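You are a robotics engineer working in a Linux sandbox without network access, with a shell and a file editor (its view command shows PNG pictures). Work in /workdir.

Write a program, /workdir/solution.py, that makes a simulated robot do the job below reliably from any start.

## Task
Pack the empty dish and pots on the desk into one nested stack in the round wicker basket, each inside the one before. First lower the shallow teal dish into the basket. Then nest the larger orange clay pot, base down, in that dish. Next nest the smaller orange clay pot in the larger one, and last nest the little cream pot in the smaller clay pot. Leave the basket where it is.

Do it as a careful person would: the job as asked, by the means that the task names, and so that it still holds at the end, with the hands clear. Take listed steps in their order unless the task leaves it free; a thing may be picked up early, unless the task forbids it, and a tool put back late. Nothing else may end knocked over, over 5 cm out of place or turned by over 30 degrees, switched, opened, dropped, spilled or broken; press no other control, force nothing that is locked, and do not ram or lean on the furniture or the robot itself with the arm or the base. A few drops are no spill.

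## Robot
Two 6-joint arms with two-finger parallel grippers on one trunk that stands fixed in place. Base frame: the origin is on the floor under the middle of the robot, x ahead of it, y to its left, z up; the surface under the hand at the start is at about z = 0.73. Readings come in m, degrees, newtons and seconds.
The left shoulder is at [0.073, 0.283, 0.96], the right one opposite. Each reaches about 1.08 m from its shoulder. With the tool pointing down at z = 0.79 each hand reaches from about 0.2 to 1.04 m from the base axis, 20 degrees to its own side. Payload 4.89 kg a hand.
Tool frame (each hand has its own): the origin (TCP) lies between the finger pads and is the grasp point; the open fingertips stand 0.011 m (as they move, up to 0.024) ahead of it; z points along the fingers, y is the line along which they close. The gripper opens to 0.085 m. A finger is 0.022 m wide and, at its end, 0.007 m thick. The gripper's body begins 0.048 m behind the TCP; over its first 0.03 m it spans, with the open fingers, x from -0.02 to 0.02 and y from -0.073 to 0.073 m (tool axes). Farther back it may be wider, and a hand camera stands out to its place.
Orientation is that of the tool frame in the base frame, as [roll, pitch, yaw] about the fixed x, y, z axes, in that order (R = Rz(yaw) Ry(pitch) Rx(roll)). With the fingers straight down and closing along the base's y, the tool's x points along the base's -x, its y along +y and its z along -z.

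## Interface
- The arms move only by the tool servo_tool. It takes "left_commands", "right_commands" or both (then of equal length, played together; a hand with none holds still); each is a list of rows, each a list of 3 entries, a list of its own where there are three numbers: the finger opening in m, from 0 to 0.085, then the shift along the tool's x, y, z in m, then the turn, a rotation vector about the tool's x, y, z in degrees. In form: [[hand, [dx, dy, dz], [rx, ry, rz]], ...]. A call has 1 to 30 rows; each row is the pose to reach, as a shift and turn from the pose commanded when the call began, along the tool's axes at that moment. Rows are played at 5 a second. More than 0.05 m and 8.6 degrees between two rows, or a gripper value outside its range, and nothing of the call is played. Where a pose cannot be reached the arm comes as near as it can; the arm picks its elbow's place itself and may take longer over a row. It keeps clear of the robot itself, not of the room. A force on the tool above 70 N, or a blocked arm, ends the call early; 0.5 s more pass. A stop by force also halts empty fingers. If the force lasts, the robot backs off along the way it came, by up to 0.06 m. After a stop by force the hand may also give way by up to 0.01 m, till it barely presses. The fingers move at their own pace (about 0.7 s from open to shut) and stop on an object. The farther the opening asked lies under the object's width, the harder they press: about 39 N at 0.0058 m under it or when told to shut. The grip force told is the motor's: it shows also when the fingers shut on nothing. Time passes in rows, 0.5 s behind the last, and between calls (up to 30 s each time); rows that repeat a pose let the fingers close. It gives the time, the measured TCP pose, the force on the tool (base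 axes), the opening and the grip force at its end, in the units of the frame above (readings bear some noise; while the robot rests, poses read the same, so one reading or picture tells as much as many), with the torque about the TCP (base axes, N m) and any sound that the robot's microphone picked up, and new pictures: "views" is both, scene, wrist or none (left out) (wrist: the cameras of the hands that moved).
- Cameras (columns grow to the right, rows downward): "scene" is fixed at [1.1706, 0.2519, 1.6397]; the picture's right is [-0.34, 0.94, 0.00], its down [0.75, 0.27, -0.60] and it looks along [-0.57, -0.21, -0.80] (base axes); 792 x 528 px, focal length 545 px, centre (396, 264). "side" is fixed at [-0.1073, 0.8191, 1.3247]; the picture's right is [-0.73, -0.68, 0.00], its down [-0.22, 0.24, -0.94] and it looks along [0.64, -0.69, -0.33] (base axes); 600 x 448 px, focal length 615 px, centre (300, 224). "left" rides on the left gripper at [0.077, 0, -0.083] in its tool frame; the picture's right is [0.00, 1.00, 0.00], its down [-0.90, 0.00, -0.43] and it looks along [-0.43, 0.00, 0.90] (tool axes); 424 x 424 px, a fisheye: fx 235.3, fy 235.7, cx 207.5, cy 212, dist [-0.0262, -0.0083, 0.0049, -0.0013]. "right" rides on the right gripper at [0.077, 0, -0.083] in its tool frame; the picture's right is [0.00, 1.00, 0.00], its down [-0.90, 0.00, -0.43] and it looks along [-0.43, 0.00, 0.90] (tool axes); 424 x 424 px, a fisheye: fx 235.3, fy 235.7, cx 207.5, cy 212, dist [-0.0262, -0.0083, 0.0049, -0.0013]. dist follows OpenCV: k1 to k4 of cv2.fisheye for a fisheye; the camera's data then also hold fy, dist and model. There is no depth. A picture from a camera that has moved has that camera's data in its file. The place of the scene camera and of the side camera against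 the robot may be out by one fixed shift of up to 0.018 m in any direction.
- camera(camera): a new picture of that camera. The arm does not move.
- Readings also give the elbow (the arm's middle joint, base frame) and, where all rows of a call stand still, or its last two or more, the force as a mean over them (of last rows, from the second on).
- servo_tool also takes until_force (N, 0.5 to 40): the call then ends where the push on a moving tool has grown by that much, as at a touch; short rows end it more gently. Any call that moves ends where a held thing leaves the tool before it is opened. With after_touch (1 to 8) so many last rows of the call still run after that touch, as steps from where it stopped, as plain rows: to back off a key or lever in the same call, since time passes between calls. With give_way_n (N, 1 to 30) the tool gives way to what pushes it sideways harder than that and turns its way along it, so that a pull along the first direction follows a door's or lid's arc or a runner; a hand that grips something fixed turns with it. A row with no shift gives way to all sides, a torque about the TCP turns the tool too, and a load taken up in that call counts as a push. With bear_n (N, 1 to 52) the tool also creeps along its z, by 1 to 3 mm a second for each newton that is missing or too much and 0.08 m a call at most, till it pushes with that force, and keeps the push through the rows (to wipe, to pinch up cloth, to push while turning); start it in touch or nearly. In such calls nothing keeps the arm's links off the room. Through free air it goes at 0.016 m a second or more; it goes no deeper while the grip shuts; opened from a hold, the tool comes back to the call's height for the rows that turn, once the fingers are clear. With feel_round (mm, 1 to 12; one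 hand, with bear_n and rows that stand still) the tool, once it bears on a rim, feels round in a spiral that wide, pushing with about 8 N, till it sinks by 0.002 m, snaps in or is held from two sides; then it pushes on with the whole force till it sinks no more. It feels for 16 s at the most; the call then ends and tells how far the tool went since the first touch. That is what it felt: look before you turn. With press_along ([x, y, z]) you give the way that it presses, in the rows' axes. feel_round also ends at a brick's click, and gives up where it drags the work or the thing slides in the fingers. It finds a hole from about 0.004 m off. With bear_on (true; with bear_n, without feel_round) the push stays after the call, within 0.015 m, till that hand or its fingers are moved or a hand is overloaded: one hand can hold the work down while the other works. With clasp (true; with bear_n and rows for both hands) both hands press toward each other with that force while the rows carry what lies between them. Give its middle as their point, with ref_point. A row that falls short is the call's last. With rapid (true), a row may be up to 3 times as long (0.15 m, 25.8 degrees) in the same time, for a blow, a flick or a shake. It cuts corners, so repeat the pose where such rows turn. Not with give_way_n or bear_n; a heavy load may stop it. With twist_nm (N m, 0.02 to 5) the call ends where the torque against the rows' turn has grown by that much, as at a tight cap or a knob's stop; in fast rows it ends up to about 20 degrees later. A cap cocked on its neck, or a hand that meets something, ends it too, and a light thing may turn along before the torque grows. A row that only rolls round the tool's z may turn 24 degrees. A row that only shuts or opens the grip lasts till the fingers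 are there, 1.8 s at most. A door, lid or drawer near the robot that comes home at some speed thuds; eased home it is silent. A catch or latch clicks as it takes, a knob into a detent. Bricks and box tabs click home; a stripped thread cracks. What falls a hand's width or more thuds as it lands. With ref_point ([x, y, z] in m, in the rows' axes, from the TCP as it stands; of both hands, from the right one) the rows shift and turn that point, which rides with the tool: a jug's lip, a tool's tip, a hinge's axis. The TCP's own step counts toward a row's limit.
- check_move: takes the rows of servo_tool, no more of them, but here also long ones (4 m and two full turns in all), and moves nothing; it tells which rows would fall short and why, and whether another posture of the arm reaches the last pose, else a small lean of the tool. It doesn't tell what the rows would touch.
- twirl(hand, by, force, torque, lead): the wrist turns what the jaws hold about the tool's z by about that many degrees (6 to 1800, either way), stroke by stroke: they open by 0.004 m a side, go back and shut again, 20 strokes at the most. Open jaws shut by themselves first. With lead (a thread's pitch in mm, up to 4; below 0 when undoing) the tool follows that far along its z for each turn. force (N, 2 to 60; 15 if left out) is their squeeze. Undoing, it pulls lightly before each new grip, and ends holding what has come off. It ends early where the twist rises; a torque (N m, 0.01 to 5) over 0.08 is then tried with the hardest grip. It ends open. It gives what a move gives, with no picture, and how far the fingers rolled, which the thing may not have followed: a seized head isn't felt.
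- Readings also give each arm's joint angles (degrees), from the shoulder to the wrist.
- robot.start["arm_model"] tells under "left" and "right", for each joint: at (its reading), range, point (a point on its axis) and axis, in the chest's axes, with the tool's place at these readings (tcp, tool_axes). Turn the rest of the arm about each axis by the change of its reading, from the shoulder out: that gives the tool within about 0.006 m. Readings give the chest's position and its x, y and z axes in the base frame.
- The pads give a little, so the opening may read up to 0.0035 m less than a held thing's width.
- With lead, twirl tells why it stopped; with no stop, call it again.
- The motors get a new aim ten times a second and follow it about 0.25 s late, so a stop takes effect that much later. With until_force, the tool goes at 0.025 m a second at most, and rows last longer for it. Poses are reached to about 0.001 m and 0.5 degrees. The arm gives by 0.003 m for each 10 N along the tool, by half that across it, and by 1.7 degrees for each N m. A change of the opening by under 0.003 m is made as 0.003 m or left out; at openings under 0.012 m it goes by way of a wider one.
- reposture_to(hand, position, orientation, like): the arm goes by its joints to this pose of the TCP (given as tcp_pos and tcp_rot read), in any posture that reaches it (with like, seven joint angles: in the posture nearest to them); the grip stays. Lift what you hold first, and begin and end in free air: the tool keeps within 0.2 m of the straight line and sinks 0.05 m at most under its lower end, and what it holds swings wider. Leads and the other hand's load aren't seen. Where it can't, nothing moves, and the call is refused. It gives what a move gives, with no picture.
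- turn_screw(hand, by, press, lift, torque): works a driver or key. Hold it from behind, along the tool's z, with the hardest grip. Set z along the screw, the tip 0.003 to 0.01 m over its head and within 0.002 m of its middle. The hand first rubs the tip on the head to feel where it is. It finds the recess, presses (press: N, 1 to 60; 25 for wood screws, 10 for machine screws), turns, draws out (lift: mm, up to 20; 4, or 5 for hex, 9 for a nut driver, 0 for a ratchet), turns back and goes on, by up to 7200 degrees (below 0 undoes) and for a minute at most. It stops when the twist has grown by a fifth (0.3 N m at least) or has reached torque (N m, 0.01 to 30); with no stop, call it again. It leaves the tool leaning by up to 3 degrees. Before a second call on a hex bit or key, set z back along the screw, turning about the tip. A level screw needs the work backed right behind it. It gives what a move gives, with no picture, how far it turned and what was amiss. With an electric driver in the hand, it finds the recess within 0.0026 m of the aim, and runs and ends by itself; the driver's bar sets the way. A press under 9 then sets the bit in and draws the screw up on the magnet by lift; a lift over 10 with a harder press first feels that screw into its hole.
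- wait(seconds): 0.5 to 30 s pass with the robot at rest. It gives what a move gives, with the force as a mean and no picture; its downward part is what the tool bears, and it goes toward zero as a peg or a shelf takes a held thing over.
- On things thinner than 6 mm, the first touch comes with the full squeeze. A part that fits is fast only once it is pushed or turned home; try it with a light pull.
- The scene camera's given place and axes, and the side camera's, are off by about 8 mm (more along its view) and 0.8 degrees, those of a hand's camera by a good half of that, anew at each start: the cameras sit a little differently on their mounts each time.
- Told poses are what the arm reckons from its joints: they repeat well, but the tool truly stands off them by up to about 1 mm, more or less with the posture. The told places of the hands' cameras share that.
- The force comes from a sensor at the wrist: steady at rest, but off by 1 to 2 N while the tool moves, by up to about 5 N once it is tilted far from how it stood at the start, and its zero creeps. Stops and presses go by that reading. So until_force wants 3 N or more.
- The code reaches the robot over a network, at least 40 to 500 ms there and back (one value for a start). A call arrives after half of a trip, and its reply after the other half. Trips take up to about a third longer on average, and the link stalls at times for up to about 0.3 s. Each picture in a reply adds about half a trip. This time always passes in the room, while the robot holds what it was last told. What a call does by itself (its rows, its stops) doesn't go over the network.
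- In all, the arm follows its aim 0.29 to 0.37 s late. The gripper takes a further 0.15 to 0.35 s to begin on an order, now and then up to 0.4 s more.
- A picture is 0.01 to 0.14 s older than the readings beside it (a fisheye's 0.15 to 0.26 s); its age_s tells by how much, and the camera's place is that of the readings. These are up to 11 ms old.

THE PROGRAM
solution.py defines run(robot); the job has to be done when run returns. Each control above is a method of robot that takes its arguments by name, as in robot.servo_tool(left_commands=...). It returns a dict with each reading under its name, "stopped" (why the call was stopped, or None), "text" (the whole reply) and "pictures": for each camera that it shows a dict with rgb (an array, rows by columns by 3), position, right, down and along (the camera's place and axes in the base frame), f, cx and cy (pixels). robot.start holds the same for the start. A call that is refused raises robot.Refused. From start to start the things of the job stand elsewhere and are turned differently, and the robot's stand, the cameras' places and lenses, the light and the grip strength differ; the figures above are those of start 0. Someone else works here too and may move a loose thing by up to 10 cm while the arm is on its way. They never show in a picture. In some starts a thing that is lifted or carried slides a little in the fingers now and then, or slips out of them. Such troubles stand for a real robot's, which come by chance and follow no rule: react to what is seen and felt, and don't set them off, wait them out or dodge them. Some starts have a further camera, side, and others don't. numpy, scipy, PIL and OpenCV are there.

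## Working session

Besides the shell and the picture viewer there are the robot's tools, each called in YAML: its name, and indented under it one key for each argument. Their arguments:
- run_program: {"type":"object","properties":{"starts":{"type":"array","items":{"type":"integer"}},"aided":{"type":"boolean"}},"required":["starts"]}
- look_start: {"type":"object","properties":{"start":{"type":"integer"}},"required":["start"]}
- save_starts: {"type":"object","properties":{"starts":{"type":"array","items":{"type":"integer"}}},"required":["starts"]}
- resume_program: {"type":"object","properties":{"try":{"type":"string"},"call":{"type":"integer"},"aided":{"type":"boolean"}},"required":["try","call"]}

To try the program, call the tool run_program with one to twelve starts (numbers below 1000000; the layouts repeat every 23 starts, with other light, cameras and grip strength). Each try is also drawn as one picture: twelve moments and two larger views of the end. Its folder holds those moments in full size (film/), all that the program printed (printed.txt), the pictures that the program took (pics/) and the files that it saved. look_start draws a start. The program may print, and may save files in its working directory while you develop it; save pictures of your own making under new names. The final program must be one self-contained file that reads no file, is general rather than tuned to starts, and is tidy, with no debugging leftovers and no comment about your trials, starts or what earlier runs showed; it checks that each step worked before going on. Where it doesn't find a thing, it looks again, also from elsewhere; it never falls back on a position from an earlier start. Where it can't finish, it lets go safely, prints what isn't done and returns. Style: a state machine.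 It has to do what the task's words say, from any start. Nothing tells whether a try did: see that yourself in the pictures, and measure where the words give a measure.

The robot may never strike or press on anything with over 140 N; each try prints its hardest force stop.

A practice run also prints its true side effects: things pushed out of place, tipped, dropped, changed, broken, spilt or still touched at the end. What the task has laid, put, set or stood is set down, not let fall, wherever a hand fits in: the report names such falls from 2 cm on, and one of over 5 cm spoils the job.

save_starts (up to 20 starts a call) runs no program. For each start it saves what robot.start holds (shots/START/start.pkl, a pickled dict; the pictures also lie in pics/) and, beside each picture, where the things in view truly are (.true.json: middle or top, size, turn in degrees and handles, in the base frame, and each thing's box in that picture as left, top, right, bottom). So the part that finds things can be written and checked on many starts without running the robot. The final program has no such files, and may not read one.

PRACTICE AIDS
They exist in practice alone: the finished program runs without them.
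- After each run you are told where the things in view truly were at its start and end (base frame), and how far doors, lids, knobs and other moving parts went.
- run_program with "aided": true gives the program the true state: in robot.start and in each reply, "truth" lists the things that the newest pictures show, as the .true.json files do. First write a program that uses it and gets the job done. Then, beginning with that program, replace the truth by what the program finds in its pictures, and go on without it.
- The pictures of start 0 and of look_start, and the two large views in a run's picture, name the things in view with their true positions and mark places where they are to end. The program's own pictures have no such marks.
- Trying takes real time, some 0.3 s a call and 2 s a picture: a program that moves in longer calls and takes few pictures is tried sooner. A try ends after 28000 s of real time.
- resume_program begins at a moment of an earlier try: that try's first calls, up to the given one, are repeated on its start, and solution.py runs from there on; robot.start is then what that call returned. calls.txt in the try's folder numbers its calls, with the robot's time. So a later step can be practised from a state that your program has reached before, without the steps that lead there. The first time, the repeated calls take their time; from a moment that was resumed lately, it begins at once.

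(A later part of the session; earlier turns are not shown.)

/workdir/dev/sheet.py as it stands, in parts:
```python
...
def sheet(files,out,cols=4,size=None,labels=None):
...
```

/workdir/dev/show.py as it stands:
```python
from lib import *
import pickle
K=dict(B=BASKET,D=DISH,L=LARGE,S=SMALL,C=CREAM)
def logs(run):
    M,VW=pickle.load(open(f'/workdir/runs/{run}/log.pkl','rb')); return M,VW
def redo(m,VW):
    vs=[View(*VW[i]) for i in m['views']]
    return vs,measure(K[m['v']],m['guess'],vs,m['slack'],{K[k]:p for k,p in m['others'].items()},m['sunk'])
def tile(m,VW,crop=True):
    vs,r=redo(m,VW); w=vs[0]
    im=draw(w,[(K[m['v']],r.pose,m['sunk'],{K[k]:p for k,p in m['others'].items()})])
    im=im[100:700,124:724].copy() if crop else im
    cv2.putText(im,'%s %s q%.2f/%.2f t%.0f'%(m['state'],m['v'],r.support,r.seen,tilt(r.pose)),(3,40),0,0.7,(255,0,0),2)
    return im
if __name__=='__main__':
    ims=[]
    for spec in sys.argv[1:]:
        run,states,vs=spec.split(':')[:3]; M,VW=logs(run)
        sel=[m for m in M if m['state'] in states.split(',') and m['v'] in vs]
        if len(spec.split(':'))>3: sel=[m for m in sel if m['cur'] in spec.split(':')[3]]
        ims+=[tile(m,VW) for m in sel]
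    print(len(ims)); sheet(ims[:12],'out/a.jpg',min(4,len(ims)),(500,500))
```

run_program:
  starts: [0,2,3,5,6,7,8,9]
  aided: true

```text
start 0: the program ran to its end; ended at 166 s after 84 calls; force stops 0; side effects: none; picture: runs/013_start0/film.png
truly, at the start (base frame, m): sorting dish middle [0.95, 0.045, 0.748], turned -78.0 degrees; wicker pot middle [0.775, 0.009, 0.766], turned -17.0 degrees; clay flower pot middle [0.674, -0.217, 0.781], turned 142.0 degrees; clay flower pot middle [0.754, 0.307, 0.771], turned -131.0 degrees; brush pot middle [0.617, -0.037, 0.765], turned 177.0 degrees; printer scan key middle [0.907, 0.338, 0.922], slid to -0.0 (shut 0.0, open 0.002); printer copy key middle [0.907, 0.374, 0.922], slid to -0.0 (shut 0.0, open 0.002); printer power key middle [0.907, 0.41, 0.922], slid to -0.0 (shut 0.0, open 0.002); pencil case middle [0.66, -0.39, 0.759]; ink hatch middle [0.996, 0.365, 0.936], turned to -0.0 degrees (shut 0.0, open 95.0)
truly, at the end (base frame, m): sorting dish middle [0.775, 0.009, 0.753], turned -124.0 degrees; wicker pot middle [0.775, 0.01, 0.765], turned -17.0 degrees; clay flower pot middle [0.775, 0.008, 0.801], turned 152.0 degrees; clay flower pot middle [0.777, 0.006, 0.808], turned -149.0 degrees; brush pot middle [0.777, 0.006, 0.809], turned -170.0 degrees; pencil case middle [0.66, -0.39, 0.759]
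truly, parts that move: printer scan key slides from 0 (shut) to 2 (open) mm: -0 at the start, -0 to -0 on the way, -0 at the end; printer copy key slides from 0 (shut) to 2 (open) mm: -0 at the start, -0 to -0 on the way, -0 at the end; printer power key slides from 0 (shut) to 2 (open) mm: -0 at the start, -0 to -0 on the way, -0 at the end; ink hatch turns from 0 (shut) to 95 (open) degrees: -0 at the start, -0 to -0 on the way, -0 at the end; printer output flap turns from 0 (shut) to 90 (open) degrees: 0 at the start, 0 to 0 on the way, 0 at the end; keyboard space key slides from 0 (shut) to 2 (open) mm: -0 at the start, -0 to -0 on the way, -0 at the end; keyboard save key slides from 0 (shut) to 2 (open) mm: -0 at the start, -0 to -0 on the way, -0 at the end; keyboard z key slides from 0 (shut) to 2 (open) mm: -0 at the start, -0 to -0 on the way, -0 at the end

start 2: the program ran to its end; ended at 204 s after 89 calls; force stops 0; side effects: none; picture: runs/013_start2/film.png
truly, at the start (base frame, m): sorting dish middle [0.842, 0.082, 0.748], turned -178.0 degrees; wicker pot middle [0.886, -0.09, 0.766], turned 52.0 degrees; clay flower pot middle [0.66, -0.23, 0.781], turned -90.0 degrees; clay flower pot middle [0.647, 0.126, 0.771], turned -19.0 degrees; brush pot middle [0.682, -0.059, 0.765], turned 98.0 degrees; printer scan key middle [0.907, 0.288, 0.922], slid to -0.0 (shut 0.0, open 0.002)
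truly, at the end (base frame, m): sorting dish middle [0.883, -0.091, 0.753], turned 171.0 degrees; wicker pot middle [0.883, -0.092, 0.766], turned 52.0 degrees; clay flower pot middle [0.883, -0.091, 0.801], turned -75.0 degrees; clay flower pot middle [0.883, -0.091, 0.798], turned -75.0 degrees; brush pot middle [0.884, -0.091, 0.799], turned 96.0 degrees; pencil case middle [0.66, -0.44, 0.759]
truly, parts that move: printer scan key slides from 0 (shut) to 2 (open) mm: -0 at the start, -0 to -0 on the way, -0 at the end; printer copy key slides from 0 (shut) to 2 (open) mm: -0 at the start, -0 to -0 on the way, -0 at the end; printer power key slides from 0 (shut) to 2 (open) mm: -0 at the start, -0 to -0 on the way, -0 at the end; ink hatch turns from 0 (shut) to 95 (open) degrees: -0 at the start, -0 to -0 on the way, -0 at the end; printer output flap turns from 0 (shut) to 90 (open) degrees: 0 at the start, 0 to 0 on the way, 0 at the end; keyboard space key slides from 0 (shut) to 2 (open) mm: -0 at the start, -0 to -0 on the way, -0 at the end; keyboard z key slides from 0 (shut) to 2 (open) mm: -0 at the start, -0 to -0 on the way, -0 at the end; keyboard print key slides from 0 (shut) to 2 (open) mm: -0 at the start, -0 to -0 on the way, -0 at the end

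start 3: the program ran to its end; ended at 204 s after 92 calls; force stops 0; side effects: none; picture: runs/013_start3/film.png
truly, at the start (base frame, m): sorting dish middle [0.866, 0.177, 0.748], turned 85.0 degrees; wicker pot middle [0.756, 0.0, 0.766], turned -71.0 degrees; clay flower pot middle [0.663, -0.196, 0.781], turned -63.0 degrees; clay flower pot middle [0.743, 0.372, 0.771], turned 107.0 degrees; brush pot middle [0.616, 0.099, 0.765], turned 106.0 degrees; printer copy key middle [0.907, 0.374, 0.922], slid to -0.0 (shut 0.0, open 0.002); printer power key middle [0.907, 0.41, 0.922], slid to -0.0 (shut 0.0, open 0.002); printer scan key middle [0.907, 0.338, 0.922], slid to -0.0 (shut 0.0, open 0.002)
truly, at the end (base frame, m): sorting dish middle [0.755, 0.004, 0.753], turned 18.0 degrees; wicker pot middle [0.755, 0.004, 0.766], turned -71.0 degrees; clay flower pot middle [0.756, 0.005, 0.801], turned -38.0 degrees; clay flower pot middle [0.756, 0.005, 0.798], turned 97.0 degrees; brush pot middle [0.756, 0.005, 0.799], turned 95.0 degrees; pencil case middle [0.66, -0.39, 0.759]
truly, parts that move: printer copy key slides from 0 (shut) to 2 (open) mm: -0 at the start, -0 to -0 on the way, -0 at the end; printer power key slides from 0 (shut) to 2 (open) mm: -0 at the start, -0 to -0 on the way, -0 at the end; printer scan key slides from 0 (shut) to 2 (open) mm: -0 at the start, -0 to -0 on the way, -0 at the end; ink hatch turns from 0 (shut) to 95 (open) degrees: -0 at the start, -0 to -0 on the way, -0 at the end; printer output flap turns from 0 (shut) to 90 (open) degrees: 0 at the start, 0 to 0 on the way, 0 at the end; keyboard space key slides from 0 (shut) to 2 (open) mm: -0 at the start, -0 to -0 on the way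, -0 at the end; keyboard save key slides from 0 (shut) to 2 (open) mm: -0 at the start, -0 to -0 on the way, -0 at the end; keyboard z key slides from 0 (shut) to 2 (open) mm: -0 at the start, -0 to -0 on the way, -0 at the end

start 5: the program ran to its end; ended at 210 s after 88 calls; force stops 0; side effects: none; picture: runs/013_start5/film.png
truly, at the start (base frame, m): sorting dish middle [0.762, 0.329, 0.748], turned -90.0 degrees; wicker pot middle [0.846, -0.023, 0.766], turned -78.0 degrees; clay flower pot middle [0.617, -0.248, 0.781], turned -18.0 degrees; clay flower pot middle [0.6, 0.319, 0.771], turned -20.0 degrees; brush pot middle [0.602, -0.025, 0.765], turned 147.0 degrees; printer scan key middle [0.857, 0.288, 0.922], slid to -0.0 (shut 0.0, open 0.002); printer copy key middle [0.857, 0.324, 0.922], slid to -0.0 (shut 0.0, open 0.002); printer power key middle [0.857, 0.36, 0.922], slid to -0.0 (shut 0.0, open 0.002); computer mouse middle [0.779, -0.274, 0.747], turned -86.0 degrees
truly, at the end (base frame, m): sorting dish middle [0.842, -0.022, 0.753], turned -94.0 degrees; wicker pot middle [0.842, -0.021, 0.766], turned -77.0 degrees; clay flower pot middle [0.842, -0.02, 0.801], turned 11.0 degrees; clay flower pot middle [0.844, -0.021, 0.807], turned -41.0 degrees; brush pot middle [0.844, -0.021, 0.808], turned 161.0 degrees; pencil case middle [0.61, -0.44, 0.759]
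truly, parts that move: printer scan key slides from 0 (shut) to 2 (open) mm: -0 at the start, -0 to -0 on the way, -0 at the end; printer copy key slides from 0 (shut) to 2 (open) mm: -0 at the start, -0 to -0 on the way, -0 at the end; printer power key slides from 0 (shut) to 2 (open) mm: -0 at the start, -0 to -0 on the way, -0 at the end; ink hatch turns from 0 (shut) to 95 (open) degrees: -0 at the start, -0 to -0 on the way, -0 at the end; printer output flap turns from 0 (shut) to 90 (open) degrees: 0 at the start, 0 to 0 on the way, 0 at the end; keyboard space key slides from 0 (shut) to 2 (open) mm: -0 at the start, -0 to -0 on the way, -0 at the end; keyboard z key slides from 0 (shut) to 2 (open) mm: -0 at the start, -0 to -0 on the way, -0 at the end; keyboard print key slides from 0 (shut) to 2 (open) mm: -0 at the start, -0 to -0 on the way, -0 at the end

start 6: the program ran to its end; ended at 194 s after 89 calls; force stops 0; side effects: none; picture: runs/013_start6/film.png
truly, at the start (base frame, m): sorting dish middle [0.703, 0.128, 0.748], turned -15.0 degrees; wicker pot middle [0.869, -0.052, 0.766], turned -108.0 degrees; clay flower pot middle [0.71, -0.18, 0.781], turned -90.0 degrees; clay flower pot middle [0.742, 0.398, 0.771], turned -154.0 degrees; brush pot middle [0.671, -0.022, 0.765], turned -33.0 degrees; printer power key middle [0.957, 0.41, 0.922], slid to -0.0 (shut 0.0, open 0.002); printer copy key middle [0.957, 0.374, 0.922], slid to -0.0 (shut 0.0, open 0.002); printer scan key middle [0.957, 0.338, 0.922], slid to -0.0 (shut 0.0, open 0.002); printer output flap middle [0.936, 0.535, 0.814], turned to 0.0 degrees (shut 0.0, open 90.0); ink hatch middle [1.046, 0.365, 0.936], turned to -0.0 degrees (shut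 0.0, open 95.0)
truly, at the end (base frame, m): sorting dish middle [0.868, -0.052, 0.753], turned -49.0 degrees; wicker pot middle [0.867, -0.053, 0.766], turned -109.0 degrees; clay flower pot middle [0.868, -0.05, 0.801], turned -83.0 degrees; clay flower pot middle [0.868, -0.05, 0.797], turned -173.0 degrees; brush pot middle [0.869, -0.049, 0.798], turned -23.0 degrees; pencil case middle [0.71, -0.39, 0.759]
truly, parts that move: printer power key slides from 0 (shut) to 2 (open) mm: -0 at the start, -0 to -0 on the way, -0 at the end; printer copy key slides from 0 (shut) to 2 (open) mm: -0 at the start, -0 to -0 on the way, -0 at the end; printer scan key slides from 0 (shut) to 2 (open) mm: -0 at the start, -0 to -0 on the way, -0 at the end; printer output flap turns from 0 (shut) to 90 (open) degrees: 0 at the start, 0 to 0 on the way, 0 at the end; ink hatch turns from 0 (shut) to 95 (open) degrees: -0 at the start, -0 to -0 on the way, -0 at the end; keyboard mail key slides from 0 (shut) to 2 (open) mm: -0 at the start, -0 to -0 on the way, -0 at the end; keyboard print key slides from 0 (shut) to 2 (open) mm: -0 at the start, -0 to -0 on the way, -0 at the end; keyboard space key slides from 0 (shut) to 2 (open) mm: -0 at the start, -0 to -0 on the way, -0 at the end

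start 7: the program ran to its end; ended at 223 s after 113 calls; force stops 0; side effects: none; picture: runs/013_start7/film.png
truly, at the start (base frame, m): sorting dish middle [0.914, 0.224, 0.748], turned 23.0 degrees; wicker pot middle [0.713, 0.053, 0.766], turned -95.0 degrees; clay flower pot middle [0.597, -0.158, 0.781], turned 75.0 degrees; clay flower pot middle [0.726, 0.363, 0.771], turned -105.0 degrees; brush pot middle [0.591, -0.022, 0.765], turned 119.0 degrees; printer scan key middle [0.857, 0.388, 0.922], slid to -0.0 (shut 0.0, open 0.002); printer copy key middle [0.857, 0.424, 0.922], slid to -0.0 (shut 0.0, open 0.002); printer power key middle [0.857, 0.46, 0.922], slid to -0.0 (shut 0.0, open 0.002); ink hatch middle [0.946, 0.415, 0.936], turned to -0.0 degrees (shut 0.0, open 95.0); printer output flap middle [0.836, 0.585, 0.814], turned to 0.0 degrees (shut 0.0, open 90.0); pencil case middle [0.61, -0.34, 0.759]
truly, at the end (base frame, m): sorting dish middle [0.713, 0.053, 0.753], turned -9.0 degrees; wicker pot middle [0.712, 0.052, 0.766], turned -94.0 degrees; clay flower pot middle [0.713, 0.053, 0.801], turned 102.0 degrees; clay flower pot middle [0.713, 0.053, 0.798], turned -123.0 degrees; brush pot middle [0.712, 0.053, 0.799], turned 106.0 degrees; pencil case middle [0.61, -0.34, 0.759]; jotter middle [0.68, -0.555, 0.749], turned -89.0 degrees; diary middle [0.68, -0.555, 0.736], turned -91.0 degrees
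truly, parts that move: printer scan key slides from 0 (shut) to 2 (open) mm: -0 at the start, -0 to -0 on the way, -0 at the end; printer copy key slides from 0 (shut) to 2 (open) mm: -0 at the start, -0 to -0 on the way, -0 at the end; printer power key slides from 0 (shut) to 2 (open) mm: -0 at the start, -0 to -0 on the way, -0 at the end; ink hatch turns from 0 (shut) to 95 (open) degrees: -0 at the start, -0 to -0 on the way, -0 at the end; printer output flap turns from 0 (shut) to 90 (open) degrees: 0 at the start, 0 to 0 on the way, 0 at the end; keyboard space key slides from 0 (shut) to 2 (open) mm: -0 at the start, -0 to -0 on the way, -0 at the end; keyboard save key slides from 0 (shut) to 2 (open) mm: -0 at the start, -0 to -0 on the way, -0 at the end; keyboard z key slides from 0 (shut) to 2 (open) mm: -0 at the start, -0 to -0 on the way, -0 at the end

start 8: the program ran to its end; ended at 197 s after 88 calls; force stops 0; side effects: none; picture: runs/013_start8/film.png
truly, at the start (base frame, m): sorting dish middle [0.707, 0.347, 0.748], turned -5.0 degrees; wicker pot middle [0.851, -0.001, 0.766], turned 160.0 degrees; clay flower pot middle [0.66, -0.18, 0.781], turned -90.0 degrees; clay flower pot middle [0.634, 0.178, 0.771], turned -7.0 degrees; brush pot middle [0.616, -0.054, 0.765], turned 90.0 degrees; printer scan key middle [0.907, 0.338, 0.922], slid to -0.0 (shut 0.0, open 0.002); printer copy key middle [0.907, 0.374, 0.922], slid to -0.0 (shut 0.0, open 0.002)
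truly, at the end (base frame, m): sorting dish middle [0.85, 0.0, 0.753], turned -20.0 degrees; wicker pot middle [0.85, 0.0, 0.766], turned 160.0 degrees; clay flower pot middle [0.85, -0.001, 0.801], turned -68.0 degrees; clay flower pot middle [0.85, -0.003, 0.808], turned -13.0 degrees; brush pot middle [0.851, -0.004, 0.809], turned 96.0 degrees; pencil case middle [0.66, -0.39, 0.759]
truly, parts that move: printer scan key slides from 0 (shut) to 2 (open) mm: -0 at the start, -0 to -0 on the way, -0 at the end; printer copy key slides from 0 (shut) to 2 (open) mm: -0 at the start, -0 to -0 on the way, -0 at the end; printer power key slides from 0 (shut) to 2 (open) mm: -0 at the start, -0 to -0 on the way, -0 at the end; ink hatch turns from 0 (shut) to 95 (open) degrees: -0 at the start, -0 to -0 on the way, -0 at the end; printer output flap turns from 0 (shut) to 90 (open) degrees: 0 at the start, 0 to 0 on the way, 0 at the end; keyboard space key slides from 0 (shut) to 2 (open) mm: -0 at the start, -0 to -0 on the way, -0 at the end; keyboard save key slides from 0 (shut) to 2 (open) mm: -0 at the start, -0 to -0 on the way, -0 at the end; keyboard z key slides from 0 (shut) to 2 (open) mm: -0 at the start, -0 to -0 on the way, -0 at the end

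start 9: the program ran to its end; ended at 169 s after 85 calls; force stops 0; side effects: none; picture: runs/013_start9/film.png
truly, at the start (base frame, m): sorting dish middle [0.873, 0.094, 0.748], turned -156.0 degrees; wicker pot middle [0.853, -0.087, 0.766], turned -174.0 degrees; clay flower pot middle [0.687, -0.282, 0.781], turned 175.0 degrees; clay flower pot middle [0.706, 0.209, 0.771], turned -87.0 degrees; brush pot middle [0.657, -0.115, 0.765], turned -164.0 degrees; pencil case middle [0.66, -0.44, 0.759]; computer mouse middle [0.829, -0.274, 0.747], turned -86.0 degrees; printer scan key middle [0.907, 0.288, 0.922], slid to -0.0 (shut 0.0, open 0.002); printer copy key middle [0.907, 0.324, 0.922], slid to -0.0 (shut 0.0, open 0.002); printer power key middle [0.907, 0.36, 0.922], slid to -0.0 (shut 0.0, open 0.002)
truly, at the end (base frame, m): sorting dish middle [0.849, -0.085, 0.753], turned 155.0 degrees; wicker pot middle [0.848, -0.085, 0.766], turned -174.0 degrees; clay flower pot middle [0.849, -0.086, 0.801], turned -172.0 degrees; clay flower pot middle [0.85, -0.085, 0.808], turned -72.0 degrees; brush pot middle [0.849, -0.086, 0.809], turned -152.0 degrees; pencil case middle [0.66, -0.44, 0.759]
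truly, parts that move: printer scan key slides from 0 (shut) to 2 (open) mm: -0 at the start, -0 to -0 on the way, -0 at the end; printer copy key slides from 0 (shut) to 2 (open) mm: -0 at the start, -0 to -0 on the way, -0 at the end; printer power key slides from 0 (shut) to 2 (open) mm: -0 at the start, -0 to -0 on the way, -0 at the end; ink hatch turns from 0 (shut) to 95 (open) degrees: -0 at the start, -0 to -0 on the way, -0 at the end; printer output flap turns from 0 (shut) to 90 (open) degrees: 0 at the start, 0 to 0 on the way, 0 at the end; keyboard space key slides from 0 (shut) to 2 (open) mm: -0 at the start, -0 to -0 on the way, -0 at the end; keyboard z key slides from 0 (shut) to 2 (open) mm: -0 at the start, -0 to -0 on the way, -0 at the end; keyboard print key slides from 0 (shut) to 2 (open) mm: -0 at the start, -0 to -0 on the way, -0 at the end
```

```bash
cd /workdir && python3 dev/summ.py 013
```

```text
013_start0 ['84', '165.9'] D24/t0 L0/t1 S15/t1 C17/t0 | lift:D:7:q0.82 aim:D:12:q0.91 aim:B:5:q0.98 lift:C:5:q1.00 aim:C:5:q1.00
013_start2 ['89', '203.5'] D15/t0 L0/t1 S26/t0 C16/t0 | lift:D:8:q0.80
       teal dish: it has been moved
013_start3 ['92', '203.5'] D25/t0 L0/t0 S25/t3 C12/t3 | lift:D:10:q0.82 aim:D:13:q0.90 lift:C:5:q0.99 aim:C:12:q0.75 aim:C:6:q0.94 aim:C:5:q1.00
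       larger clay pot: it has slid in the fingers
013_start5 ['88', '209.8'] D15/t0 L0/t1 S16/t2 C11/t4 | lift:D:7:q0.79 aim:C:5:q1.00 check:C:5:q1.00
013_start6 ['89', '194.3'] D15/t0 L0/t1 S26/t5 C15/t5 | lift:D:10:q0.84
013_start7 ['113', '223.1'] D15/t0 L0/t1 S24/t1 C13/t1 | approach:D:1:q0.20 lift:D:9:q0.77 aim:B:5:q0.95 lift:S:26:qNone aim:C:5:q0.98
       teal dish: it has been moved
       STOP stopped in row 5 (left hand): the held thing left the tool; the commanded pose is now the measured one
       smaller clay pot: it is not in the fingers
       STOP stopped in row 6 (left hand): the held thing left the tool; the commanded pose is now the measured one
       smaller clay pot: it is not in the fingers
013_start8 ['88', '196.6'] D15/t0 L0/t1 S15/t2 C16/t2 | lift:D:7:q0.79
013_start9 ['85', '169.2'] D15/t0 L0/t1 S15/t1 C15/t1 | lift:D:9:q0.79
```

```bash
cd /workdir/dev && python3 - <<'E'
from show import *
ims=[]
for run,st,v in [('013_start0','lift','D'),('013_start0','aim','D'),('013_start3','lift','D'),('013_start3','aim','D'),('013_start6','lift','D'),('013_start3','aim','C'),('013_start0','aim','C'),('013_start5','aim','C')]:
    M,VW=logs(run); m=[m for m in M if m['state']==st and m['v']==v and m['cur']==v][0]
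    ims.append(tile(m,VW))
sheet(ims,'out/a.jpg',4,(480,480))
E
grep -h " D \[\|plan" ../runs/013_start0/log.txt | head -10 | cut -c1-170; grep -h "^.\{19\}C \[" ../runs/013_start3/log.txt | cut -c1-170
```

```text
 19  41.4 survey   B [0.775, 0.009, 0.766] t0 err[0, 1, -1] t0 | D [0.95, 0.045, 0.748] t0 err[0, 1, 0] t0 | L [0.674, -0.217, 0.781] t0 err[0, 1, 0] t0 | S [0.754, 0.307
 19  41.4 plan      w85.3 f[0, 0, 0] left cost 0.10 side -1 tooltilt 30 roll -40 hosts 1
 23  53.2 approach D [0.95, 0.045, 0.748] t0 err[1, 2, 0] t0 q0.87/0.86 w25.6 f[1, 0, 0] 
 25  58.0 grip     D [0.951, 0.046, 0.749] t1 err[0, 1, -1] t0 w3.2 f[2, -1, 2] 
 27  59.8 lift     D [0.951, 0.047, 0.773] t1 err[7, -5, -4] t1 q0.82/0.70 w3.2 f[1, 0, -3] 
 28  65.2 carry    D [0.774, 0.019, 0.859] t27 err[2, -5, -7] t28 w3.2 f[0, 0, -1] 
 30  66.7 aim      D [0.774, 0.025, 0.864] t28 err[1, -7, -12] t28 q0.91/0.73 | B [0.775, 0.009, 0.766] t0 err[-2, 5, -1] t0 q0.98/0.51 w3.2 f[0, 0, -2] 
 31  71.0 lower    D [0.774, 0.025, 0.777] t28 err[1, -7, -13] t28 | B [0.775, 0.009, 0.766] t0 err[-2, 5, -1] t0 w3.2 f[0, 0, -1] dz -3.8
 34  77.0 release  D [0.775, 0.009, 0.753] t0 err[0, 9, 11] t28 | B [0.776, 0.01, 0.766] t0 err[-3, 4, -1] t0 w12.0 f[0, 0, 0] 
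 35  77.0 check    D [0.775, 0.009, 0.753] t0 err[1, 1, -2] t0 q1.00/0.94 | B [0.776, 0.01, 0.766] t0 err[1, 2, -1] t0 q0.96/0.79 w12.0 f[0, 0, 0] 
 75 168.8 approach C [0.616, 0.099, 0.765] t0 err[2, 1, 0] t0 q0.97/1.00 w78.7 f[0, 0, 0] 
 77 173.8 grip     C [0.617, 0.101, 0.765] t0 err[1, -1, 0] t0 w51.6 f[-1, 0, 0] 
 79 175.8 lift     C [0.617, 0.1, 0.79] t1 err[-1, 5, 5] t3 q0.99/0.74 w51.6 f[0, -1, -3] 
 80 180.4 carry    C [0.759, 0.0, 0.901] t5 err[0, 5, 5] t2 w51.6 f[0, -1, -2] 
 82 182.5 aim      C [0.753, -0.005, 0.897] t16 err[4, 12, 10] t3 q0.75/0.71 | S [0.756, 0.005, 0.798] t3 err[2, 2, -1] t2 q0.94/0.68 w51.6 f[0, -1, -3] 
 84 184.4 aim      C [0.757, 0.002, 0.901] t5 err[0, 5, 6] t2 q0.94/0.74 | S [0.756, 0.005, 0.798] t3 err[1, 1, -1] t2 q1.00/0.54 w51.6 f[0, -1, -2] 
 86 186.2 aim      C [0.759, 0.004, 0.902] t3 err[0, 2, 5] t2 q1.00/0.74 | S [0.756, 0.005, 0.798] t3 err[3, 2, -1] t2 q1.00/0.68 w51.6 f[0, -1, -2] 
 87 190.9 lower    C [0.758, 0.005, 0.811] t3 err[0, 3, 5] t2 | S [0.756, 0.005, 0.798] t3 err[3, 2, -1] t2 w51.1 f[0, 0, -2] dz 18.3
 90 197.1 release  C [0.756, 0.005, 0.799] t3 err[2, 3, 17] t2 | S [0.756, 0.005, 0.798] t3 err[3, 2, -1] t2 w57.6 f[0, -1, 0] 
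 91 197.1 check    C [0.756, 0.005, 0.799] t3 err[1, 2, 3] t2 q1.00/1.00 | S [0.756, 0.005, 0.798] t3 err[3, 1, -1] t2 w57.6 f[0, -1, 0] 
```

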